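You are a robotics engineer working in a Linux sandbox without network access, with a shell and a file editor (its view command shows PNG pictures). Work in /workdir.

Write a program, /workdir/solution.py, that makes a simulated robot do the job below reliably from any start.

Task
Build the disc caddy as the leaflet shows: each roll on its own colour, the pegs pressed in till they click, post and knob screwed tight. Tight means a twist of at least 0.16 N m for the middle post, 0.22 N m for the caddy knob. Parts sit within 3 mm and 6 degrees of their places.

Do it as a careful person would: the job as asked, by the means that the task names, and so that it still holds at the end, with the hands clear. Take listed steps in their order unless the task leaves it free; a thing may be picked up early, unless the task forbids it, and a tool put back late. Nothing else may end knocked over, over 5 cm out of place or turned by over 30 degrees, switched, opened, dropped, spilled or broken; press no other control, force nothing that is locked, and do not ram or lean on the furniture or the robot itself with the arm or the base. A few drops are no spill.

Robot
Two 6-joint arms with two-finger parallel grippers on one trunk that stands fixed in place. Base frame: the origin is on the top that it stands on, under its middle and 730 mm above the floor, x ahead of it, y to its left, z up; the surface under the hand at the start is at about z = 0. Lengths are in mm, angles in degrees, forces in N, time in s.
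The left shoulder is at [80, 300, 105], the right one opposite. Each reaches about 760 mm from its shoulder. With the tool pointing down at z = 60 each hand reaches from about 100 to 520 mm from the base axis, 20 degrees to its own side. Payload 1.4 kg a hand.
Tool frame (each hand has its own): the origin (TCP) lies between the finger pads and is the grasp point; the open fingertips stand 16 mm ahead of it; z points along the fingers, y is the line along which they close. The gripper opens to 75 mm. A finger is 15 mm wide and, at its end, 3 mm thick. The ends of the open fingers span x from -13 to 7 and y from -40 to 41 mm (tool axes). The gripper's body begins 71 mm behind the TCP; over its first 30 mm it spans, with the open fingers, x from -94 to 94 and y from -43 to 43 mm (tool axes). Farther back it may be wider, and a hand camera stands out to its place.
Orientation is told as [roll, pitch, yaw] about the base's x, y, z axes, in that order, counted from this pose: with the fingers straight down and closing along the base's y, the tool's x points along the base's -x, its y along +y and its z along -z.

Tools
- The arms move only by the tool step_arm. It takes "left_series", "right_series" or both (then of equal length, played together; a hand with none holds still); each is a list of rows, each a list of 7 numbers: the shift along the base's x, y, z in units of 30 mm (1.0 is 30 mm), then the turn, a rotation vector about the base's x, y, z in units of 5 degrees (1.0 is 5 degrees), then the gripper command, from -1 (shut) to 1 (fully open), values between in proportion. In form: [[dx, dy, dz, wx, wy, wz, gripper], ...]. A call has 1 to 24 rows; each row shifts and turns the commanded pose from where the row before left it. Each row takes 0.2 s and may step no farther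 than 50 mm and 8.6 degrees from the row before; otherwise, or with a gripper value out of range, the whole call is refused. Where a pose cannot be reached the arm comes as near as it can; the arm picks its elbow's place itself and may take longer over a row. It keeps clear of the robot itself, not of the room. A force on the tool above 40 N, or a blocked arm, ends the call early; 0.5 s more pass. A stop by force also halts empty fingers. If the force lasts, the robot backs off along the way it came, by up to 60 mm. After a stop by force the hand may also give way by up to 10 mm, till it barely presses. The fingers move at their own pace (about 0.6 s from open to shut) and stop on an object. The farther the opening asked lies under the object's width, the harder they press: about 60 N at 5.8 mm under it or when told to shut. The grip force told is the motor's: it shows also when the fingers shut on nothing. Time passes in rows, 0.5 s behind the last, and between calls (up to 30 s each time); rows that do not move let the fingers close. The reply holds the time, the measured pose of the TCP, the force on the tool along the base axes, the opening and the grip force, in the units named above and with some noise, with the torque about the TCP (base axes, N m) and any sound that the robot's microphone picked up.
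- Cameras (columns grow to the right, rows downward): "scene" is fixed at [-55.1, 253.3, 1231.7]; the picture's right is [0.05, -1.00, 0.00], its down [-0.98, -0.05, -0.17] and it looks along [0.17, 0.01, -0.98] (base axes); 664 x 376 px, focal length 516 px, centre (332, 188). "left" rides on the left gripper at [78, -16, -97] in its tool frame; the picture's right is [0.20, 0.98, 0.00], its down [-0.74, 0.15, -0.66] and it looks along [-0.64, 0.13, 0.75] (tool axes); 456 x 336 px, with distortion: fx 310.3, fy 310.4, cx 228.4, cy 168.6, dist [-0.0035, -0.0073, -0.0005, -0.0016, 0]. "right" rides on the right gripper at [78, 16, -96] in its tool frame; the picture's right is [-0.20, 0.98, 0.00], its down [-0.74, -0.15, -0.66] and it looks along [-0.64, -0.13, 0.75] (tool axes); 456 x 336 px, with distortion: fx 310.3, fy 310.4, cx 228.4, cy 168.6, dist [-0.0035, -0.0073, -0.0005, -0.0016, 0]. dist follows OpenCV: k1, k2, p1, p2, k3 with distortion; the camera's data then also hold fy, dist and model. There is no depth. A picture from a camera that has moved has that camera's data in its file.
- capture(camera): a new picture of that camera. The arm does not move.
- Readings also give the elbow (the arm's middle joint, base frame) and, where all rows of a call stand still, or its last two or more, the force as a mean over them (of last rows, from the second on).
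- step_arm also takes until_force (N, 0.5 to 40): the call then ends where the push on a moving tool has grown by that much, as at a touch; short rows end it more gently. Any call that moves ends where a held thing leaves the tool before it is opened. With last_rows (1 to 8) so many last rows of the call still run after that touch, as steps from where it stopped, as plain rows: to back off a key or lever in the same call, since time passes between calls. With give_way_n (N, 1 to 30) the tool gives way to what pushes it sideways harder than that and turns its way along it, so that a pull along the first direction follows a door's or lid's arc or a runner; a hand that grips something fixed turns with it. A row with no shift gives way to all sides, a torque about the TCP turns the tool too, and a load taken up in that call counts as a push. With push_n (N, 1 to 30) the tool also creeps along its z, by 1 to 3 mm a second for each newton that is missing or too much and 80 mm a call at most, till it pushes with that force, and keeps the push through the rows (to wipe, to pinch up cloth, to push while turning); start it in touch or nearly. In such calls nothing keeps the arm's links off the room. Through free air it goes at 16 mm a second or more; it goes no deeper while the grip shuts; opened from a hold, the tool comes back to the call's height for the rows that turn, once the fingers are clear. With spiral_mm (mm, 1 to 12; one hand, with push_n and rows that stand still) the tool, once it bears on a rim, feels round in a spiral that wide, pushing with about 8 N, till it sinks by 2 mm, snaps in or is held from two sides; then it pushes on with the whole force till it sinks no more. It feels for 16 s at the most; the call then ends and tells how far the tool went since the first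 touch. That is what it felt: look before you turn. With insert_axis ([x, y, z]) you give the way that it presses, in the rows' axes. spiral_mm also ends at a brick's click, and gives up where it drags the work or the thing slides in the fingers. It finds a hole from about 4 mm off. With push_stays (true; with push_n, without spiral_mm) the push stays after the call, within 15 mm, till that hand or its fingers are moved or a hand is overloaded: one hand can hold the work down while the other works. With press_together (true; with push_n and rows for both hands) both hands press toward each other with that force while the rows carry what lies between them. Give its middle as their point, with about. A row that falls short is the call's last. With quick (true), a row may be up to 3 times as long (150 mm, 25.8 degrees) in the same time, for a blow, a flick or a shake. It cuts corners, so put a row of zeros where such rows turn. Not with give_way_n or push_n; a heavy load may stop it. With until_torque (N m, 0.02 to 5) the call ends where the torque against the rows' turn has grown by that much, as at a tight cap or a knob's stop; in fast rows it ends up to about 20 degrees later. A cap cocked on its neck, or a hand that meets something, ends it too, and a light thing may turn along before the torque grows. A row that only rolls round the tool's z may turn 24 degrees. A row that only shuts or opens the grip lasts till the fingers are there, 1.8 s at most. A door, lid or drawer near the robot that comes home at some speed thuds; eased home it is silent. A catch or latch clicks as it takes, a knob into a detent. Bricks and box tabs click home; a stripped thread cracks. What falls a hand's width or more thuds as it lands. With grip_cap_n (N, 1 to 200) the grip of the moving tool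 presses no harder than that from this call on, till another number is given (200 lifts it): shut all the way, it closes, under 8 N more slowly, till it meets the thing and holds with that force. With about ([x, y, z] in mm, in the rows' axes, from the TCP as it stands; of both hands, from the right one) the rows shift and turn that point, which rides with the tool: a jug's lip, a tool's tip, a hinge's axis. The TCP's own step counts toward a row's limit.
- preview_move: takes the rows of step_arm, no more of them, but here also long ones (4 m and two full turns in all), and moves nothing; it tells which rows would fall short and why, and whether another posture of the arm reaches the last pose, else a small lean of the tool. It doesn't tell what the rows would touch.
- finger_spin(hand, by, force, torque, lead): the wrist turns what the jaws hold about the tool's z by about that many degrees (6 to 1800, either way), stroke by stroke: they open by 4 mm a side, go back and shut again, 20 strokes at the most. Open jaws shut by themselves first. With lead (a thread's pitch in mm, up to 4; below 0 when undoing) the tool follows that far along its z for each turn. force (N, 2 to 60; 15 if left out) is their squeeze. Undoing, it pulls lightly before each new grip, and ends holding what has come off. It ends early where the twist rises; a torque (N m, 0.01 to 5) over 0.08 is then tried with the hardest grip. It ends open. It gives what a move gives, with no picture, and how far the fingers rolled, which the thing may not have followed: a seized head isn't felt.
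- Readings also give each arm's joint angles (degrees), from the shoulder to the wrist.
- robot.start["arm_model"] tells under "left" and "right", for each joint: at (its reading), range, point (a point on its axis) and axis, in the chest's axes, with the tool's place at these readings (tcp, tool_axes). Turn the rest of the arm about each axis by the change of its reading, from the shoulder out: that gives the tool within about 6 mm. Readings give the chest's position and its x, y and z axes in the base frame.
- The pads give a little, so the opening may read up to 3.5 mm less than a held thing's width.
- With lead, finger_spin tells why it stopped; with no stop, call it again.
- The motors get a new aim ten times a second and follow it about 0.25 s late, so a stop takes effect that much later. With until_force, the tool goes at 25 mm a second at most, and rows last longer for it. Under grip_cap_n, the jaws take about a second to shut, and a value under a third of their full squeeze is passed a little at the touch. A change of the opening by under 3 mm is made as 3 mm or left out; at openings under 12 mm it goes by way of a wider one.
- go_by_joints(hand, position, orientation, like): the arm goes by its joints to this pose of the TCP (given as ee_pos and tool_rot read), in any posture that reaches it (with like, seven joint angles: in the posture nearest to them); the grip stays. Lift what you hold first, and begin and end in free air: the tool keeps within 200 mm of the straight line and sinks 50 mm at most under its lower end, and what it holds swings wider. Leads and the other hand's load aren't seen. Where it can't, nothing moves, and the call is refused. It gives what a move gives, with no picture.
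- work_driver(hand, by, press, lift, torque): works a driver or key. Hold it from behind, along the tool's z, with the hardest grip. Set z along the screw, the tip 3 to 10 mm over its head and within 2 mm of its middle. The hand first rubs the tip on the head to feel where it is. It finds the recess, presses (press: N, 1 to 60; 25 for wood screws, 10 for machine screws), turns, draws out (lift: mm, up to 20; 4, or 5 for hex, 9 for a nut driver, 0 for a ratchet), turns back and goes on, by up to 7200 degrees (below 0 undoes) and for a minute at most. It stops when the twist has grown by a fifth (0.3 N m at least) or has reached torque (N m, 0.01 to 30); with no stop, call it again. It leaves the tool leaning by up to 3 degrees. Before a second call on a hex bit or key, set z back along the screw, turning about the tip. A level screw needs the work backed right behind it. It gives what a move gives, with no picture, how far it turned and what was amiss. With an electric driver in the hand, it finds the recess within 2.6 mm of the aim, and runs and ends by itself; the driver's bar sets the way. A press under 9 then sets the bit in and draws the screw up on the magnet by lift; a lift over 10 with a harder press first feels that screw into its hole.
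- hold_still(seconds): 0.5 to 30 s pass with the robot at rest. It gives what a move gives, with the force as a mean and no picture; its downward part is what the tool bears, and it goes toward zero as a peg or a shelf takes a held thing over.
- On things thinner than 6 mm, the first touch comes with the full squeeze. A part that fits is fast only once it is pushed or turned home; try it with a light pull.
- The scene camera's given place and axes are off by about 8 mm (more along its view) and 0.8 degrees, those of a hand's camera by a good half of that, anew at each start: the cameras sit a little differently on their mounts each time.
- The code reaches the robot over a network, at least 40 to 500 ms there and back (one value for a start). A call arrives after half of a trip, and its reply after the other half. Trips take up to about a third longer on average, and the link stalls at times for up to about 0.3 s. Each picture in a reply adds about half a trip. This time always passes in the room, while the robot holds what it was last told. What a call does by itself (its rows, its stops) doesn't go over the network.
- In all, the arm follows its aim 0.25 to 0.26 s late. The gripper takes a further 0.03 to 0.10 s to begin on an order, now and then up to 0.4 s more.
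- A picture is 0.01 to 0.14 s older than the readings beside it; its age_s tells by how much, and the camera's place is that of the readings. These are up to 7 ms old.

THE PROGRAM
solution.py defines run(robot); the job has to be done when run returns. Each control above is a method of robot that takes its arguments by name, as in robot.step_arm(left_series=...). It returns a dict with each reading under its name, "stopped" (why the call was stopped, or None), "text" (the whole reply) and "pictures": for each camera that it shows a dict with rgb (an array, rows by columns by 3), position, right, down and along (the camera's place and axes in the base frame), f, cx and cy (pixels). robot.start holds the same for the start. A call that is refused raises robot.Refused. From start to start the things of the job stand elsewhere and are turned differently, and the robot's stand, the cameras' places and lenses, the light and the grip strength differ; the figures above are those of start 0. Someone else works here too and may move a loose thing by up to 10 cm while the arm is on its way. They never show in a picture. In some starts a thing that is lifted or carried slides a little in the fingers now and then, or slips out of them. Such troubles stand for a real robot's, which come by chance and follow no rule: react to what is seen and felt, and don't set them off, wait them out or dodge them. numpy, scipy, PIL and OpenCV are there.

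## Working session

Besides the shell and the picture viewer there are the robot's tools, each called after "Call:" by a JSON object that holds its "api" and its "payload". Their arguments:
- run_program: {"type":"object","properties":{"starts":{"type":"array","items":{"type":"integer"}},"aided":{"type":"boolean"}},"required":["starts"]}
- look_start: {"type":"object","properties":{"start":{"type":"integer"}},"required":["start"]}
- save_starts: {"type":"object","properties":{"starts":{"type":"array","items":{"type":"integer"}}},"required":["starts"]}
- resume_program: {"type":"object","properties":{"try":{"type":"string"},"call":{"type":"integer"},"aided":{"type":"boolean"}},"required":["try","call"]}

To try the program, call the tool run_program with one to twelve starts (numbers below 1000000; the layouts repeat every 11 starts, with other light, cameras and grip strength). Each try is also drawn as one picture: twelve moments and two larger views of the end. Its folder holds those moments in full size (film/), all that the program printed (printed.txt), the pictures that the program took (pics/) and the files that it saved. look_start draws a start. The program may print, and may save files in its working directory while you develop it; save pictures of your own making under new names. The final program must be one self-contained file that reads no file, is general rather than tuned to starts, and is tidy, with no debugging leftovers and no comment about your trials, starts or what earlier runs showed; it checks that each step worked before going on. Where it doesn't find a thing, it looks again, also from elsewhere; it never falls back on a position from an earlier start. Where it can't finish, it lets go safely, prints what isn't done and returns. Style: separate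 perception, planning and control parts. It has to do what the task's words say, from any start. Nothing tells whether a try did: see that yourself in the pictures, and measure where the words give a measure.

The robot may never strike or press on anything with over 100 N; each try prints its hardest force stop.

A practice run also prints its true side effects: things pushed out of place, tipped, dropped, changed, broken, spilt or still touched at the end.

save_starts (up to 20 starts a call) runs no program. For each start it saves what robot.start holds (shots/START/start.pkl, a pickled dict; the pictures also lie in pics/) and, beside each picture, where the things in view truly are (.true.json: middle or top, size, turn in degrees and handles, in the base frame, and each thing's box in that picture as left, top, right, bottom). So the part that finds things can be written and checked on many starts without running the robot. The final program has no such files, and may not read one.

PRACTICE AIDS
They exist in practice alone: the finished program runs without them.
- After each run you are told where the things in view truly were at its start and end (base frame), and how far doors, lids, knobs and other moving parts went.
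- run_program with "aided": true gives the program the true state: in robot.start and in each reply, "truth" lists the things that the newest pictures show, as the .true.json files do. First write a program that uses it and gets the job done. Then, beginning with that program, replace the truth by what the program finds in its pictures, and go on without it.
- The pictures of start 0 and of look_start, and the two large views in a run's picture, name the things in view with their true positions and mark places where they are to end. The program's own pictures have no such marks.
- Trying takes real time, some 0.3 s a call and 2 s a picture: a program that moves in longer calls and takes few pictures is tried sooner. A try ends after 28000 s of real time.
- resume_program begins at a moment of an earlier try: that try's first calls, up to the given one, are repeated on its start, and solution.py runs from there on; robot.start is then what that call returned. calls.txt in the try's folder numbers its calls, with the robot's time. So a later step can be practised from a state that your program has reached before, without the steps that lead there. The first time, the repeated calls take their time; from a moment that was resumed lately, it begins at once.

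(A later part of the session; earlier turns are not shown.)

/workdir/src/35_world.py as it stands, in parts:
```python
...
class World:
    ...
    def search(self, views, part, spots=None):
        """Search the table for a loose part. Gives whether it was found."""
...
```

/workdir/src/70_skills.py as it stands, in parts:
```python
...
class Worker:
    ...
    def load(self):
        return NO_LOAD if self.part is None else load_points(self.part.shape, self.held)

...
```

View /workdir/tmp/a.png

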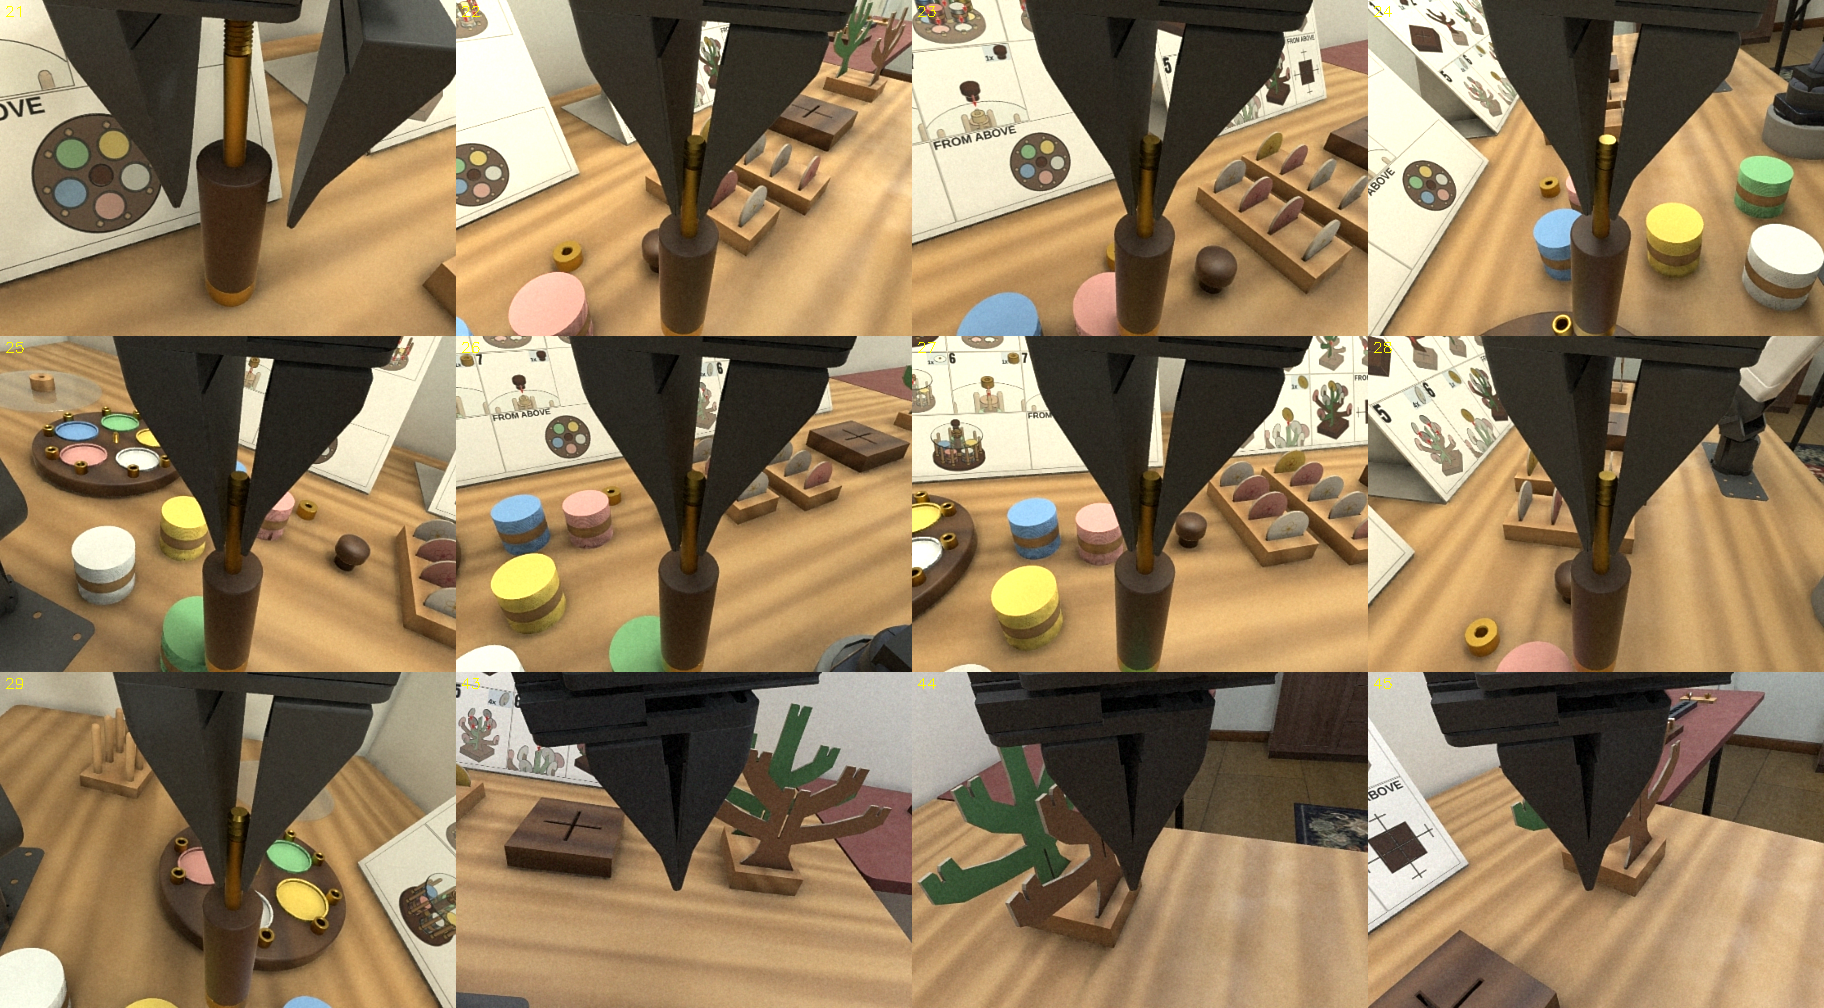

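```bash
cd /workdir; cat > t52.py <<'EOF'
import re,sys,glob,numpy as np
for f in sorted(glob.glob(f'runs/{sys.argv[1]}_*/notes.txt')):
    print(f[5:-10]); 
    for l in open(f):
        m=re.search(r'held (.*?) \[(.*?)\] (\S+) (\d+) \[(.*?)\] (\S+) (\d+)',l)
        if m:
            a=np.array(m[2].split(),float); b=np.array(m[5].split(),float)
            if float(m[3])<.62 or (float(m[6])>float(m[3])+.15) or np.abs(a).max()>2.6: print('  ',l[:12],m[1],a[[0,2,4]],m[3],m[4],b[[0,2,4]],m[6],m[7])
    print('   ',' '.join(('P' if 'pushed' in l else '')+re.search(r'(\S+) *\]',l[18:])[1]+('' if 'snap' in l else '!') for l in open(f) if '] pressed' in l or '] pushed' in l))
EOF
python t52.py 031; grep -v settle runs/031_start12/notes.txt | grep -B3 -A4 "TROUBLE" | cut -c1-150; grep -v settle runs/031_start9/notes.txt | grep -B2 -A1 "TROUBLE" | cut -c1-220;
```

```text
031_start10
    -0.46 -2.12 -0.48 -0.16 -0.79 -0.35 0.4 -1.51 0.13 -1.43
031_start12
   [193 p40 t39 blue roll [-1.25  4.54 -1.98] 0.94 288 [-1.45  4.62 -2.26] 0.93 286
    -0.76 -0.39 10.23! -0.54 -0.82 -0.81 -0.99 -0.22 0.55 0.9 0.25
031_start2
    
031_start7
   [199 p39 t39 pink roll [-0.91 -2.83 -0.53] 0.86 243 [-0.95 -2.87 -0.67] 0.88 248
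   [278 p57 t51 white roll [1.92 4.93 0.95] 0.89 267 [1.73 5.15 0.77] 0.9 269
    -0.79 1.11 -0.01 -0.54 -1.57 -1.83 -1.85 -0.98 -1.3 -1.49
031_start8
    -2.05 -0.39 -1.24 -2.37 -1.36 -1.58 -0.73 2.33! P-3.98 -2.05 -1.03
031_start9
    -0.57 1.24 -0.34! P-4.64 -0.35 -1.14 -0.31 -1.38 0.19 2.45! P-5.73 -1.37
[157 p30 t330] grip blue roll 8 41
[161 p31 t338] locate blue roll [-0.56  1.07 -0.02] 0.94 180 0.67
[164 p32 t342] locate blue roll [-0.31 -0.47 -0.01] 0.27 93 0.02
[164 p32 t342] TROUBLE the blue roll is not where it was
[174 p35 t360] search blue roll [(399.0, 124.0, 0.76), (379.0, 146.0, 0.16)]
[174 p35 t360] grip blue roll 8 41
[178 p36 t367] locate blue roll [-0.63  2.49 -0.21] 0.94 170 0.65
[181 p37 t371] locate blue roll [-0.13  0.59 -1.58] 0.94 332 0.53
--
[389 p83 t697] aligned 0.8 [-0.18  0.25 12.85]
[390 p83 t715]   ! step_arm ['the left tool went since the first touch: [-2.6, -1.4, -0.3]']
[390 p83 t715] pressed [ 1.99 -0.12 10.23] None
[390 p83 t715] TROUBLE the peg did not click
[393 p83 t720] bring peg 37 twist -10
[396 p84 t723] held peg [-0.31 -0.01  0.02  0.08 -0.14  0.  ] 0.89 42 [ 1.41 -0.17  0.62  0.15  1.65 -0.  ] 0.92 45
[396 p84 t723] base [ 0.   -0.1  -0.2  -0.05  0.38  0.  ] 0.75 592
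[398 p85 t726] held peg [ 0.1   0.07 -0.01 -0.03  0.04 -0.  ] 0.88 36 [ 1.68 -0.11  0.71  0.09  1.83 -0.  ] 0.9 37
[425 p91 t771] ===== peg
[425 p91 t771] grip peg 8 35
[426 p91 t776] TROUBLE stopped on the way: out of reach
[428 p91 t779] grip peg 8 35
--
[564 p121 t1056] ===== peg
[564 p121 t1056] grip peg 0 38
[565 p121 t1059] TROUBLE stopped on the way: out of reach
[567 p121 t1062] grip peg 0 38
```

```bash
cd /workdir; awk -F'[][ ]' '$2>=60 && $2<=125' runs/031_start8/notes.txt | grep -v settle| cut -c1-170 | head -48; python - <<'EOF'
import json,glob
T={}
for f in glob.glob('/workdir/shots/*/pics/*.true.json'):
    for t in json.load(open(f))['things']: T.setdefault(t['name'],[]).append((t['centre'],t['size']))
import numpy as np
for k,v in T.items():
    c=np.array([x[0] for x in v]); print(k,v[0][1],c.min(0),c.max(0))
EOF
```

```text
[61 p20 t115] locate post [-0.43 -0.18 -2.15] 0.99 101 0.0
[63 p21 t120] locate post [-0.73 -0.73 -2.46] 0.97 263 0.52
[63 p21 t120] grasp miss 1.4288572757261677 [-0.5  -0.2   0.19]
[64 p21 t121] opening 26.9 49.8 held [38.3  -0.22 73.45]
[65 p21 t122] first stroke 64.49901300256901 -130.50098699743097
[65 p21 t122] bring post 1 twist 60
[69 p22 t130] held post [ 0.24 -0.31 -0.31  0.16  0.31 -0.01] 0.96 216 [ 0.5  -0.33 -0.3   0.27  1.18 -0.02] 0.97 219
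[69 p22 t130] base [ 0.4   1.62  0.31  0.11 -0.15  0.11] 0.71 129
[71 p23 t132] held post [ 0.04  0.11  0.04 -0.03  0.22  0.  ] 0.97 217 [ 0.24  0.07  0.06  0.06  0.92 -0.  ] 0.95 214
[71 p23 t132] base [ 0.2   0.25 -0.21  0.21 -0.19  0.06] 0.77 295
[75 p23 t136] aligned 0.5 [ 0.03 -0.08 16.16]
[76 p23 t137] down 9 [-0.34 -0.28 12.56] [ 0.  -1.5  3.6]
[77 p23 t139] down 1 [ 0.43 -0.14 11.91] [-0.8 -1.2 10.6]
[77 p23 t139] TROUBLE the post does not find its thread
[81 p23 t144] first stroke 57.41041312157853 -130.08958687842147
[81 p23 t144] bring post 1 twist 56
[84 p24 t147] held post [ 0.14 -0.13 -0.07  0.1   0.19 -0.  ] 0.95 214 [ 0.29 -0.15 -0.08  0.16  0.69 -0.01] 0.93 211
[84 p24 t147] base [ 0.1  -0.6   0.45  0.12 -0.21 -0.12] 0.7 110
[86 p25 t149] held post [ 0.01  0.07  0.05 -0.01  0.2   0.  ] 0.93 210 [ 0.19  0.04  0.03  0.07  0.82 -0.  ] 0.93 210
[86 p25 t149] base [-0.47 -0.14 -0.13  0.15 -0.28 -0.15] 0.77 300
[89 p25 t152] aligned 0.8 [ 0.21 -0.23 16.65]
[90 p25 t154] down 9 [ 0.39 -0.84 12.88] [ 0.2 -1.5  3.7]
[91 p25 t155] down 1 [ 1.05 -0.68 11.96] [-3.7 -0.6 12.2]
[91 p25 t155] TROUBLE the post does not find its thread
[95 p25 t160] first stroke 57.23237396813176 -122.76762603186825
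[95 p25 t160] bring post 1 twist 60
[98 p26 t163] held post [ 0.15 -0.13 -0.1   0.09  0.15 -0.  ] 0.96 216 [ 0.26 -0.14 -0.12  0.13  0.49 -0.01] 0.96 217
[98 p26 t163] base [ 0.33  0.33  0.02  0.09 -0.12  0.24] 0.73 117
[100 p27 t165] held post [ 0.01  0.07  0.03 -0.02  0.15  0.  ] 0.92 208 [ 0.14  0.04  0.03  0.05  0.64 -0.  ] 0.92 207
[100 p27 t165] base [-0.01 -0.03  0.05  0.19 -0.16  0.05] 0.76 295
[101 p27 t167] aligned 1.0 [-0.23 -0.52 16.05]
[102 p27 t168] down 9 [-1.24 -0.52  7.45] [-0.5  1.1 -1.4]
[103 p27 t170] down 1 [ 0.92 -0.12  4.56] [ 1.3 -2.1  5.2]
[104 p27 t175] started [-2.21 -2.39  4.5 ] [-3.  -1.6 -0.5]
[107 p28 t176] base [-0.55 -1.91 -0.05 -0.44  0.05 -0.3 ] 0.76 323
[107 p28 t176] seated post [ 0.1   0.26  5.12  0.19 -0.24 -0.  ] 0.9 242
[107 p28 t176] strokes 71.94591362581951 -138.05408637418049 [ 0.  0. -1.]
[112 p29 t187] base [-0.26  0.97 -0.65  0.29  0.    0.05] 0.85 499
[112 p29 t187] seated post [-0.1  -0.05  4.7  -0.04 -0.09  0.  ] 0.96 192
[114 p30 t189] base [ 0.12  0.75 -0.61  0.27  0.09  0.24] 0.86 546
[114 p30 t189] seated post [-0.21 -0.07  4.61 -0.12  0.04  0.  ] 0.94 235
[117 p30 t202] stroke 0 False False -210 [-0.16 -0.04  0.04] [ 2.2 -1.  -0.2] 27.3
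[125 p30 t222] stroke 1 False False -210 [-0.16  0.11  0.06] [ 1.4 -0.9  0.5] 27.3
caddy base [212.0, 212.0, 36.0] [248.  47.  18.] [322. 427.  18.]
disc roll [50.0, 50.0, 48.0] [  94. -195.   24.] [396. 251.  24.]
caddy lid [208.0, 208.0, 26.0] [321. 301.  13.] [482. 715.  13.]
brass collar [26.0, 26.0, 16.0] [ 352. -166.    8.] [436. 179.   8.]
guide peg [12.0, 12.0, 81.0] [ 72. 222.  48.] [253. 715.  48.]
middle post [28.0, 28.0, 143.0] [ 316. -195.   72.] [436. -24.  72.]
caddy knob [36.0, 36.0, 37.0] [ 248. -208.   19.] [261. -73.  19.]
```

```bash
cd /workdir && wc -l src/*.py && cat src/00_head.py src/10_geometry.py && cat mk.sh bk.sh nt.sh ed.py
```

```text
   14 src/00_head.py
  238 src/10_geometry.py
  243 src/20_vision.py
   87 src/25_search.py
  172 src/30_models.py
   67 src/33_room.py
  297 src/35_world.py
  292 src/50_planning.py
  148 src/60_control.py
  316 src/70_skills.py
  168 src/80_job.py
 2042 total
"""Build the disc caddy: post, five rolls, ten pegs, lid, collar, knob."""

import copy
import functools
import itertools
import math
from dataclasses import dataclass, field

import cv2
import numpy as np
from scipy.optimize import least_squares
from scipy.spatial.transform import Rotation


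# ======================================================================================
# Geometry and kinematics (mm, degrees; a pose is a 4 x 4 matrix)
# ======================================================================================

UP = np.array([0.0, 0.0, 1.0])
TOOL_DOWN = np.diag([-1.0, 1.0, -1.0])
JOINT_RANGE = np.array([[-148, 173], [-88, 118], [2, 175], [-88, 88], [2, 178], [-118, 118]], float)
UPPER_ARM, FOREARM, WRIST = 264.0, np.array([245.0, 0.0, 60.0]), 74.0
WRIST_TO_TCP = np.array([-44.05, 0.0, -166.3])


def rot_x(angle):
    c, s = math.cos(math.radians(angle)), math.sin(math.radians(angle))
    return np.array([[1, 0, 0], [0, c, -s], [0, s, c]])


def rot_y(angle):
    c, s = math.cos(math.radians(angle)), math.sin(math.radians(angle))
    return np.array([[c, 0, s], [0, 1, 0], [-s, 0, c]])


def rot_z(angle):
    c, s = math.cos(math.radians(angle)), math.sin(math.radians(angle))
    return np.array([[c, -s, 0], [s, c, 0], [0, 0, 1]])


def turn(rotvec):
    return cv2.Rodrigues(np.radians(np.asarray(rotvec, float)))[0]


def turn_vector(rotation):
    return Rotation.from_matrix(rotation).as_rotvec(degrees=True)


def pose_of(position=(0, 0, 0), rotation=None):
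    pose = np.eye(4)
    pose[:3, 3] = position
    if rotation is not None:
        pose[:3, :3] = rotation
    return pose


def inverse(pose):
    return pose_of(-pose[:3, :3].T @ pose[:3, 3], pose[:3, :3].T)


def carry(pose, points):
    return np.asarray(points, float) @ pose[:3, :3].T + pose[:3, 3]


def shifted(pose, shift):
    return pose_of(pose[:3, 3] + shift, pose[:3, :3])


def raised(pose, height):
    return shifted(pose, height * UP)


def nudged(pose, step):
    """The pose shifted by step[:3] and turned about its own origin by step[3:]."""
    return pose_of(pose[:3, 3] + step[:3], turn(step[3:]) @ pose[:3, :3])


def difference(pose, origin):
    """The step for which nudged(origin, step) is pose."""
    return np.r_[pose[:3, 3] - origin[:3, 3], turn_vector(pose[:3, :3] @ origin[:3, :3].T)]


def swung(pose, centre, rotation):
    """The pose turned about a point."""
    return pose_of(centre + rotation @ (pose[:3, 3] - centre), rotation @ pose[:3, :3])


def length(vector):
    return float(np.linalg.norm(vector))


def unit(vectors):
    vectors = np.asarray(vectors, float)
    return vectors / np.maximum(np.linalg.norm(vectors, axis=-1, keepdims=True), 1e-9)


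def heading(vector):
    return math.degrees(math.atan2(vector[1], vector[0]))


def polar(radius, angle):
    return radius * rot_z(angle)[:, 0]


def lean_of(pose):
    """The angle between the z axis of a pose and the vertical."""
    return math.degrees(math.acos(np.clip(pose[2, 2], -1, 1)))


def tool_pose(position, yaw, pitch=0.0):
    """A tool that closes level, faces along yaw, and whose fingers point ahead by pitch."""
    return pose_of(position, rot_z(yaw) @ rot_y(-pitch) @ TOOL_DOWN)


def yaw_of(tool):
    return heading(tool[:3, 1]) - 90


class Chain:
    """The nominal kinematics of one arm."""

    def __init__(self, side):
        self.sign = 1.0 if side == "left" else -1.0
        self.foot = np.array([60.0, 300.0 * self.sign, 105.0])

    def frames(self, q):
        """The tool pose, a point on each joint's axis, and the axes."""
        s = self.sign
        r1 = rot_z(-s * q[0])
        r4 = r1 @ rot_y(q[1] + q[2] + q[3] - 180)
        r5 = r4 @ rot_x(s * (q[4] - 90))
        r6 = r5 @ rot_z(s * q[5])
        shoulder = self.foot + 20 * r1[:, 0]
        elbow = shoulder + r1 @ rot_y(q[1])[:, 2] * UPPER_ARM
        wrist = elbow + r1 @ rot_y(q[1] + q[2] - 90) @ FOREARM
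        hub = wrist - WRIST * r4[:, 2]
        points = np.array([self.foot, shoulder, elbow, wrist, hub, hub])
        axes = np.array([-s * UP, r1[:, 1], r1[:, 1], r1[:, 1], s * r4[:, 0], s * r5[:, 2]])
        return pose_of(hub + r6 @ WRIST_TO_TCP, r6 @ TOOL_DOWN), points, axes

    def forward(self, q):
        return self.frames(q)[0]

    def inverse(self, pose):
        """The joint angles for a tool pose (limits not checked), or None if it is too far."""
        r6 = pose[:3, :3] @ TOOL_DOWN
        hub = pose[:3, 3] - r6 @ WRIST_TO_TCP - self.foot
        swing = heading(hub)
        m = rot_z(-swing) @ r6
        pitch = math.degrees(math.atan2(m[0, 2], m[2, 2]))
        roll = -math.degrees(math.asin(np.clip(m[1, 2], -1, 1)))
        spin = math.degrees(math.atan2(m[1, 0], m[1, 1]))
        out, _, up = rot_z(-swing) @ hub + WRIST * rot_y(pitch)[:, 2] - [20, 0, 0]
        fore = length(FOREARM)
        cosine = (out ** 2 + up ** 2 - UPPER_ARM ** 2 - fore ** 2) / (2 * UPPER_ARM * fore)
        if abs(cosine) > 1:
            return None
        bend = math.acos(cosine)
        q2 = math.degrees(math.atan2(out, up) - math.atan2(fore * math.sin(bend), UPPER_ARM + fore * cosine))
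        q3 = math.degrees(bend + math.atan2(FOREARM[2], FOREARM[0]))
        s = self.sign
        return np.array([-s * swing, q2, q3, pitch + 180 - q2 - q3, 90 + s * roll, s * spin])

    def jacobian(self, q):
        """The tool's shift (mm) and turn (degrees) for one degree of each joint."""
        pose, points, axes = self.frames(q)
        return np.vstack([np.radians(np.cross(axes, pose[:3, 3] - points)).T, axes.T])

    def weight_torques(self, q):
        """Roughly what the arm's own weight asks of each joint, in N m."""
        pose, points, axes = self.frames(q)
        torques = np.zeros(6)
        masses = [(1.4, (points[1] + points[2]) / 2, 2), (1.0, (points[2] + points[3]) / 2, 3),
                  (0.4, points[3], 3), (0.4, points[4], 4), (0.9, carry(pose, [-30, 0, -95]), 6)]
        for mass, centre, count in masses:
            lever = centre - points[:count]
            torques[:count] += 0.00981 * mass * (axes[:count, 1] * lever[:, 0] - axes[:count, 0] * lever[:, 1])
        return torques


def joint_margin(q):
    """How far the joints are from their ends and the elbow from being stretched, in degrees."""
    if q is None:
        return -90.0
    return float(min((q - JOINT_RANGE[:, 0]).min(), (JOINT_RANGE[:, 1] - q).min(), (q[2] - 30) / 2))


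class ArmModel:
    """Where tool and camera truly are at given joint readings: offsets, sag, play and the camera's mount."""

    ERROR_SPREAD = np.r_[np.full(6, 2.5), 0.2, 0.2, 1.0, 1.0, 0.2, 0.5]

    def __init__(self, chain, mount, errors=np.zeros(12), stand=np.eye(4)):
        self.chain, self.mount, self.errors, self.stand = chain, mount, errors, stand
        self.foot = carry(stand, chain.foot)

    def joint_errors(self, q):
        torques = self.chain.weight_torques(q)
        sag, play = self.errors[6:10] * torques[1:5], self.errors[10:] * np.tanh(torques[4:] / 0.04)
        return self.errors[:6] + np.r_[0, sag, 0] + np.r_[np.zeros(4), play]

    def tool(self, q):
        return self.stand @ self.chain.forward(q + self.joint_errors(q))

    def links(self, q):
        """Where shoulder and elbow are, and the pose of the wrist's motor."""
        _, points, axes = self.chain.frames(q + self.errors[:6])
        ahead, across = self.chain.sign * axes[4], axes[3]
        wrist = pose_of(points[4], np.c_[ahead, across, np.cross(ahead, across)])
        return *carry(self.stand, points[1:3]), self.stand @ wrist

    def camera(self, q):
        return self.tool(q) @ self.mount

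    def angles(self, tool):
        """The readings at which the tool truly has this pose, or None."""
        q = self.chain.inverse(inverse(self.stand) @ tool)
        return None if q is None else q - self.joint_errors(q - self.joint_errors(q))

    def margin(self, tool):
        return joint_margin(self.angles(tool))

    def bearing(self, point):
        return heading(point - self.foot)

    def shifted_to(self, seen, known):
        """This model in the frame of another arm, by one thing's pose as each of them has it."""
        return ArmModel(self.chain, self.mount, self.errors, known @ inverse(seen) @ self.stand)

    def calibrated(self, sightings):
        """The model that best explains (readings, pose of one level thing as the camera saw it) pairs.

        Also gives that thing's pose and each sighting's misfit in units of its expected noise."""
        def model_of(x):
            return ArmModel(self.chain, pose_of(x[12:15], turn(x[15:18])) @ self.mount, x[:12], self.stand)

        def level_pose(x):
            return pose_of(x[18:21], rot_z(x[21]))

        def misfits(x):
            model, pose = model_of(x), level_pose(x)
            return np.array([difference(model.camera(q) @ seen, pose) for q, seen in sightings]) / noise

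        noise = np.array([0.7, 0.7, 0.4, 0.14, 0.14, 0.25])
        spread = np.r_[self.ERROR_SPREAD, np.full(3, 0.4), np.full(3, 0.3)]
        first = self.camera(sightings[0][0]) @ sightings[0][1]
        guess = np.r_[self.errors, np.zeros(6), first[:2, 3], 0, heading(first[:3, 0])]
        x = least_squares(lambda x: np.r_[misfits(x).ravel(), x[:18] / spread, x[20] / 0.5],
                          guess, loss="soft_l1", f_scale=1.5, max_nfev=40).x
        return model_of(x), level_pose(x), abs(misfits(x)).max(1)


#!/bin/bash
# usage: mk.sh [RUN CK CALL] [extra.py] -> solution.py with the development log
cd /workdir; cat src/*.py $4 devlog.py > solution.py
if [ -n "$1" ]; then echo "RESUME = ('$1', '$2', $3)" >> solution.py; else echo "RESUME = None" >> solution.py; fi
python -m py_compile solution.py
#!/bin/bash
d=bak/$(date +%d_%H%M)_$1; mkdir -p $d; cp -r src *.py $d/; echo $d
#!/bin/bash
# nt.sh RUN pattern [width]
grep -v settle runs/$1/notes.txt | grep -E "$2" | cut -c1-${3:-170}
def edit(p,*pairs):
    p='/workdir/src/'+p if not p.startswith('/') else p
    import glob; p=glob.glob(p+'*')[0]
    s=open(p).read()
    for a,b in pairs:
        assert s.count(a)==1,(p,a,s.count(a))
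        s=s.replace(a,b)
    open(p,'w').write(s)
```

```bash
cd /workdir && cat src/80_job.py
```

```text
# ======================================================================================
# The job
# ======================================================================================

ATTEMPTS = 6


class Job:
    """The leaflet's steps. The arm nearer to the base builds; the other hands it what it cannot reach."""

    def __init__(self, robot):
        self.robot = robot
        self.world = World(View(robot.start["pictures"]["scene"]))
        left, right = Arm(robot, "left"), Arm(robot, "right")
        self.builder, self.helper = Worker(left, right, self.world), Worker(right, left, self.world)

    def build(self):
        self.persist(self.survey)
        for step in self.world.steps:
            while parts := [part for part in step if not part.mounted]:
                part = self.choose(parts)
                note("=====", part.kind.name)  # DEV
                self.persist(self.mount, part)
                checkpoint(self, str(sum(part.mounted for part in self.world.parts)))  # DEV

    def choose(self, parts):
        """Of the parts of one step, one that can be taken straight to its seat, those hemmed in by the room first.

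        Any peg may go into any socket."""
        known = [part for part in parts if part.pose is not None]
        known.sort(key=lambda part: self.world.room.clearance(part.position[None]))
        for part, place in itertools.product(known, parts):
            if part.kind is place.kind and len(parts) > 1:
                seat = carry(self.world.base.pose, place.seat)
                if self.builder.planner(part).best_grip(part.kind, part.position, seat) is not None:
                    part.seat, place.seat = place.seat, part.seat
                    return part
        return parts[0]

    def persist(self, step, *arguments):
        """Do a step; after trouble, back off and try again."""
        for attempt in range(ATTEMPTS):
            try:
                for worker in (self.helper, self.builder) if attempt else ():
                    worker.back_off()
                return step(*arguments)
            except (Trouble, self.robot.Refused) as trouble:
                print(f"Trouble: {trouble}")
                note("TROUBLE", trouble)  # DEV
        raise Trouble("too much trouble with one step")

    def survey(self):
        """Find the base, calibrate the nearer arm on it, and find the parts."""
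        for _ in range(2):
            self.helper.park()
            views = self.builder.scan(10)
            base, score = max((search_base([view]) for view in views), key=lambda found: found[1])
            note("base", base[:3, 3], score)  # DEV
            reach = [length(base[:3, 3] - worker.arm.model.foot) for worker in (self.builder, self.helper)]
            if score > FOUND and reach[0] < reach[1] + 30:
                close_views = self.builder.calibrate(base[:3, 3])
                return self.world.take_in(self.builder.arm.revise(views) + close_views[::3])
            self.builder, self.helper = self.helper, self.builder
        raise Trouble("the base is not found")

    def call_helper(self):
        self.builder.park()
        if not self.helper.arm.calibrated:
            self.helper.calibrate(self.world.base.position)

    def find(self, part):
        """Look for a part round where it was last seen, then all over the table with each arm."""
        world = self.world
        if part.last_seen is not None:
            spots = spots_round(part.last_seen, NEIGHBOURHOOD, 30)
            if world.search_again(self.builder.scan(3, spots), part, part.last_seen):
                return
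            if world.search_again(self.builder.scan(10), part):
                return
        self.call_helper()
        views = self.helper.scan(8)
        world.take_in(views)
        self.helper.park()
        if part.pose is None:
            part.last_seen = world.base.position
            raise Trouble(f"the {part.kind.name} is not found")

    def find_base(self):
        views = self.builder.scan(3, spots_round(self.world.base.position, NEIGHBOURHOOD, 30))
        if not self.world.search_base_again(views):
            raise Trouble("the base is not found")

    def relay(self, part, seat):
        """Stand a part where the builder can take it to its seat."""
        kind, builder = part.kind, self.builder.planner(part)
        for worker in (self.builder, self.helper):
            if worker is self.helper:
                self.call_helper()
            planner = worker.planner(part)
            for spot in planner.free_spots(part, builder.model.foot)[:25]:
                grip = planner.best_grip(kind, part.position, spot)
                if grip is not None and builder.best_grip(kind, spot, seat) is not None:
                    worker.pick(part, grip)
                    worker.put_down(spot)
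                    return worker.park() if worker is self.helper else None
        raise Trouble(f"the {kind.name} is out of reach")

    def set_aside(self, worker):
        """Stand the part in a hand on the table."""
        planner, part = worker.planner(), worker.part
        spots = (spot for spot in planner.free_spots(part, self.builder.arm.model.foot)
                 if planner.giving(part.kind, worker.held, spot)[0] > 0)
        spot = next(spots, None)
        if spot is None:
            raise Trouble(f"there is no room to put the {part.kind.name} down")
        worker.put_down(spot)

    def fetch(self, part):
        """Get a part into the builder's hand."""
        seat = carry(self.world.base.pose, part.seat)
        if part.pose is None:
            self.find(part)
        grip = self.builder.planner(part).best_grip(part.kind, part.position, seat)
        if grip is None:
            self.relay(part, seat)
            grip = self.builder.planner(part).best_grip(part.kind, part.position, seat)
        if grip is None:
            raise Trouble(f"the {part.kind.name} cannot be taken")
        self.builder.pick(part, grip)

    def mount(self, part):
        builder = self.builder
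        if self.helper.part is not None:
            self.set_aside(self.helper)
            self.helper.park()
        if self.world.base_in_doubt:
            self.find_base()
        if builder.part is None and not part.threaded:
            self.fetch(part)
        if part.kind is PEG:
            builder.press_in()
        elif not part.kind.tight:
            builder.set_in()
        else:
            if not part.threaded:
                builder.start_thread()
            builder.screw_tight(part)

    def clear_hands(self):
        """Let go of what is held, and take the hands away."""
        for worker in (self.builder, self.helper):
            for step in (worker.back_off, lambda: worker.part and self.set_aside(worker), worker.park):
                try:
                    step()
                except (Trouble, self.robot.Refused) as trouble:
                    print(f"Trouble: {trouble}")


def run(robot):
    job = Job(robot)
    job = resumed(robot, job)  # DEV
    try:
        job.build()
    except Trouble as trouble:
        print(f"Giving up: {trouble}")
    job.clear_hands()
    left = [part.kind.name for step in job.world.steps for part in step if not part.mounted]
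    print("Not done: " + ", ".join(left) if left else "The caddy is built.")
```

```bash
cd /workdir && cat src/70_skills.py
```

```text
# ======================================================================================
# Control: what one arm can do
# ======================================================================================

GUARD = 22.0
NEIGHBOURHOOD = 135.0
TURNING_SQUEEZE, SNUG, WRIST_FRICTION = 15.0, 0.15, 0.12


class Worker:
    """An arm with its camera and what it holds: the part, and that part's pose in the tool's axes."""

    def __init__(self, arm, other, world):
        self.arm, self.other, self.world = arm, other, world
        self.part = self.held = self.slack = self.aim = None
        self.seat, self.yaw = np.eye(4), 0.0

    def planner(self, *but):
        return Planner(self.arm.model, self.world, self.other.model, self.other.angles, but)

    # ---- Moving and looking about

    @property
    def load(self):
        return NO_LOAD if self.part is None else load_points(self.part.shape, self.held)

    def go(self, goal):
        if goal is None:
            raise Trouble("a pose is out of reach")
        self.aim = goal
        self.arm.travel(self.planner().route(self.arm.tool, goal, self.load))
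        self.aim = None

    def sink_to(self, goal, **options):
        """Go down the vertical through a pose."""
        self.aim = goal
        self.arm.follow(self.planner().upright_path(goal, self.arm.tool[2, 3], goal[2, 3]), 20, 1, **options)
        if self.arm.hindered or self.arm.tool[2, 3] > goal[2, 3] + 25:
            raise Trouble("something is in the way down")
        self.aim = None

    def rise(self):
        self.go(self.planner().gate(self.arm.tool, np.vstack([hand_points(FULL_OPENING), self.load])))

    def park(self):
        self.go(self.planner().parking_pose())

    def views_from(self, poses):
        views = []
        for pose in poses:
            route = self.planner().route(self.arm.tool, pose, self.load)
            if route is not None:
                self.arm.travel(route)
                views.append(self.arm.look())
        return views

    def scan(self, count, spots=None):
        """Pictures of some spots, or of all the table round this arm."""
        self.rise()
        if self.part is None:
            self.arm.set_jaws(0)
        return self.views_from(self.planner().survey_poses(self.arm.lens, count, spots))

    def calibrate(self, centre):
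        """Learn the arm's errors and its camera's cast by looking at the base from all round. Gives the views."""
        arm, world = self.arm, self.world
        self.rise()
        arm.set_jaws(FULL_OPENING)
        views = self.views_from(self.planner().calibration_poses(centre, 8))
        sightings = [(view.angles, world.sight_base(view)) for view in views]
        sightings = [sighting for sighting in sightings if sighting[1] is not None]
        if len(sightings) < 4:
            raise Trouble("the base cannot be seen well enough")
        arm.model, base, misfits = arm.model.calibrated(sightings)
        note("calibrated", arm.side, len(sightings), arm.model.errors, base[:3, 3], misfits)  # DEV
        if world.base.pose is None:
            world.set_base(base)
        else:
            arm.model = arm.model.shifted_to(base, world.base.pose)
        arm.revise(views)
        arm.cast, arm.calibrated = world.find_cast(views), True
        return arm.revise(views)

    # ---- Taking and letting go

    def sight(self, part, reach):
        """A loose part's pose as the camera has it now."""
        view = self.arm.look()
        seen = self.world.locate(view, part, reach)
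        if seen is None:
            self.world.lose(part)
            raise Trouble(f"the {part.kind.name} is not where it was")
        return seen

    def pick(self, part, grip):
        """Grip a part where it stands, and lift it a little."""
        arm, kind, planner = self.arm, part.kind, self.planner(part)
        _, yaw = planner.taking(kind, grip, part.position)
        self.go(planner.viewing_pose(arm.lens, part.position, kind.height, yaw))
        arm.set_jaws(kind.grip_width + ROOM_TO_TAKE, grip_cap_n=kind.squeeze)
        foot = self.sight(part, 16)[:3, 3]
        self.go(planner.reachable(raised(holding(grip, pose_of(foot), yaw), kind.height - kind.grip_height + 18)))
        self.sink_to(holding(grip, pose_of(self.sight(part, 8)[:3, 3]), yaw), until_force=GUARD)
        for _ in range(3):
            seen = self.sight(part, 5)
            grasp = holding(grip, pose_of(seen[:3, 3]), yaw)
            miss = length(carry(grasp, PAD) - carry(arm.tool, PAD))
            note("grasp miss", miss, difference(grasp, arm.tool)[3:])  # DEV
            arm.settle(grasp, PAD, 0.9, 3)
            if miss < 3:
                break
        held = inverse(arm.tool) @ seen
        arm.set_jaws(0)
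        note("opening", arm.opening, arm.read("finger_force"), "held", held[:3, 3])  # DEV
        if abs(arm.opening - kind.grip_width + 1) > 4:
            raise Trouble(f"the fingers did not get the {kind.name}")
        self.part, self.held = part, squared(held)
        self.world.take_up(part)
        if arm.glide(raised(arm.tool, 15), 12):
            raise Trouble(f"the {kind.name} did not come up")

    def release(self):
        """Open the fingers on a part that stands at its seat."""
        part, self.part = self.part, None
        part.pose = self.seat @ pose_of(max(self.gap, 0) * UP)
        self.relax()
        self.arm.set_jaws(part.kind.grip_width + ROOM_TO_LET_GO)

    def relax(self):
        if self.slack is not None:
            self.arm.ease(self.slack)
        self.slack = None

    def back_off(self):
        """After trouble: stop pushing, give up a part that is no longer in the fingers, and rise."""
        arm = self.arm
        if self.aim is not None:
            self.world.setbacks.append(self.aim)
        self.relax()
        if self.part is not None:
            arm.set_jaws(0)
            if arm.opening < 0.6 * self.part.kind.grip_width:
                self.part.last_seen, self.part = carry(arm.tool, self.held[:3, 3]), None
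        elif arm.jaw == -1 and arm.opening > 5:
            arm.set_jaws(arm.opening + 12)
        self.rise()

    # ---- Bringing a part to its seat

    @property
    def gap(self):
        """How far the foot of the held part is above the seat."""
        return (inverse(self.seat) @ self.arm.tool @ self.held)[2, 3]

    def over_seat(self, gap):
        return holding(self.held, self.seat @ pose_of(gap * UP), self.yaw)

    def check_load(self, view):
        held = self.world.locate_held(view, self.arm.tool, self.part, self.held)
        if held is None:
            raise Trouble(f"the {self.part.kind.name} is not seen in the fingers")
        self.held = held

    def align(self, needed=True):
        """Measure the held part and the base in one picture."""
        view = self.arm.look()
        self.check_load(view)
        base = self.world.locate_base(view, Thing(self.part.shape, self.arm.tool @ self.held))
        if base is not None:
            self.seat = base @ pose_of(self.part.seat)
        elif needed:
            self.world.base_in_doubt = True
            raise Trouble("the base is not where it was")

    def bring(self, yaw=None):
        """Carry the held part to just above where it meets the caddy."""
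        kind, planner = self.part.kind, self.planner()
        self.seat = self.world.base.pose @ pose_of(self.part.seat)
        merit, self.yaw = planner.giving(kind, self.held, self.seat[:3, 3]) if yaw is None else (1, yaw)
        note("bring", kind.name, round(merit), "twist", round(self.yaw - self.arm.model.bearing(self.seat[:3, 3])))  # DEV
        if merit < -1.5:
            raise Trouble(f"the {kind.name} cannot be brought to its place in this grip")
        self.go(planner.reachable(self.over_seat(kind.entry + 45)))
        self.align()
        self.sink_to(self.over_seat(kind.entry + 6))
        for _ in range(3):
            self.align()
            goal, foot = self.over_seat(kind.entry + 3), self.held[:3, 3]
            miss = length((carry(goal, foot) - carry(self.arm.tool, foot))[:2])
            self.arm.settle(goal, foot)
            note("aligned", round(miss, 1), (inverse(self.seat) @ self.arm.tool @ self.held)[:3, 3])  # DEV
            if miss < 4:
                break

    def lower(self, gaps):
        """Go down through heights above the seat. Gives whether nothing held the part up."""
        self.slack = self.arm.strain
        for gap in gaps:
            stopped = self.arm.glide(self.over_seat(gap), 8, rest=1)
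            note("down", gap, (inverse(self.seat) @ self.arm.tool @ self.held)[:3, 3], self.arm.read("ft_force"))  # DEV
            if stopped:
                raise Trouble(f"stopped on the way down: {stopped}")
            if self.gap > max(gap, 0) + 5.5:
                return False
        return True

    def put_down(self, spot):
        """Stand the held part on the table."""
        part, planner = self.part, self.planner()
        self.seat = pose_of(spot)
        _, self.yaw = planner.giving(part.kind, self.held, spot)
        self.go(planner.reachable(self.over_seat(50)))
        self.check_load(self.arm.look())
        self.sink_to(self.over_seat(12))
        self.arm.settle(self.over_seat(10), self.held[:3, 3], 1.5, 3)
        self.lower([3, -6])
        self.release()
        part.pose = standing(spot)
        self.sight(part, 8)

    def confirm(self, part, gap, below, above):
        """Look whether a part that has been let go stands where it should. Gives its pose and its gap."""
        found = self.world.locate_seated(self.arm.look(), part, gap)
        if found is None or length(found[1][:2]) > 2.5 or length(found[1][3:5]) > 4 or not below < found[1][2] < above:
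            raise Trouble(f"the {part.kind.name} does not sit right")
        return found[0], found[1][2]

    def set_in(self):
        """Put the held part into its pocket or over the rod."""
        part, entry = self.part, self.part.kind.entry
        self.bring()
        if not self.lower([entry - 6, *np.arange(entry - 16, 5, -12), 2, -2.5]) or self.gap > 3:
            raise Trouble(f"the {part.kind.name} does not go down")
        self.release()
        self.confirm(part, 0, -5, 3.5)
        self.world.set_mounted(part)

    def press_in(self):
        """Press the held peg into its socket till it clicks."""
        arm, part = self.arm, self.part
        self.bring()
        arm.send([np.zeros(6)] * 6, push_n=30, spiral_mm=5, insert_axis=[0, 0, -1])
        note("pressed", (inverse(self.seat) @ arm.tool @ self.held)[:3, 3], arm.reading.get("heard"))  # DEV
        if not arm.clicked and self.gap < 5:
            arm.send([np.zeros(6)] * 12, push_n=30, insert_axis=[0, 0, -1])
            note("pushed", (inverse(self.seat) @ arm.tool @ self.held)[:3, 3], arm.reading.get("heard"), arm.read("ft_force"))  # DEV
        if not arm.clicked:
            raise Trouble("the peg did not click")
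        self.release()
        self.world.set_mounted(part)

    # ---- Screwing

    def turn_to(self, yaw, centre, pace=40.0, **options):
        """Turn the hand about the vertical through centre. Gives the reason for an early end, or None."""
        arm = self.arm
        twist = (yaw_of(arm.tool) - arm.model.bearing(centre) + 180) % 360 - 180
        return arm.follow(turning_path(arm.model, arm.tool, centre, yaw - arm.model.bearing(centre) - twist), pace, **options)

    def start_thread(self):
        """Set the held part on its thread and give it a first turn."""
        part, kind = self.part, self.part.kind
        foot = carry(self.world.base.pose, part.seat + (kind.entry + 4) * UP)
        first, last = self.planner().widest_stroke(kind, self.held, foot)
        note("first stroke", first, last)  # DEV
        if first - last < 40:
            raise Trouble(f"the {kind.name} cannot be turned in this grip")
        self.bring(min(first - 5, (first + last) / 2 + 60))
        self.lower([kind.entry - 5, kind.catch - 5])
        if self.gap > kind.catch + 4:
            raise Trouble(f"the {kind.name} does not find its thread")
        self.turn_to(max(last, self.yaw - 120), self.seat[:3, 3], 15, until_torque=SNUG)
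        note("started", (inverse(self.seat) @ self.arm.tool @ self.held)[:3, 3], self.arm.read("ft_force"))  # DEV
        self.release()
        self.confirm(part, kind.catch, -3, kind.catch + 5)
        part.threaded = True

    def tighten(self, kind, centre, first, last):
        """Turn on in small steps, reading the twist at rest. Gives whether it has passed the tight one for sure."""
        twists = []
        for yaw in np.arange(first - 5, max(last, first - 75), -5):
            self.turn_to(yaw, centre, 6, rest=2)
            twists.append(self.arm.read("wrist_torque")[2] - WRIST_FRICTION)
            if twists[-1] > kind.tight + 0.08:
                break
        note("twists", np.array(twists) + WRIST_FRICTION)  # DEV
        return max(twists) > kind.tight + 0.03

    def screw_tight(self, part):
        """Turn a part that has caught its thread down to its seat, stroke by stroke, and tighten it."""
        arm, kind = self.arm, part.kind
        grip, first, last = self.planner(part).best_strokes(kind, part.position)
        opening, gap = kind.grip_width + ROOM_TO_TAKE, part.position[2] - part.seat[2]
        note("strokes", first, last, grip[:3, 2])  # DEV
        arm.set_jaws(opening)
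        self.go(self.planner().reachable(raised(holding(grip, pose_of(part.position), first), 25)))
        foot, gap = self.confirm(part, gap, -3, kind.catch + 5)
        self.sink_to(holding(grip, pose_of(foot[:3, 3]), first), until_force=GUARD)
        snug = False
        for stroke in range(int((kind.catch + 4) / THREAD_LEAD * 360 / (first - last)) + 4):
            if snug or stroke % 3 == 0:
                foot, gap = self.confirm(part, gap, -4, kind.catch + 5)
            centre = foot[:3, 3]
            arm.settle(holding(grip, pose_of(centre), first), PAD, 1.0, 3)
            arm.set_jaws(0, grip_cap_n=200 if snug else TURNING_SQUEEZE)
            tight = snug and self.tighten(kind, centre, first, last)
            stopped = not snug and self.turn_to(last, centre, until_torque=SNUG)
            note("stroke", stroke, snug, bool(stopped), round(yaw_of(arm.tool) - first), arm.read("wrist_torque"), arm.read("ft_force"), arm.opening)  # DEV
            arm.set_jaws(opening)
            if tight and gap < 4:
                return self.world.set_mounted(part)
            snug = bool(stopped)
            self.turn_to(first, centre)
        raise Trouble(f"the {kind.name} does not get tight")
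```

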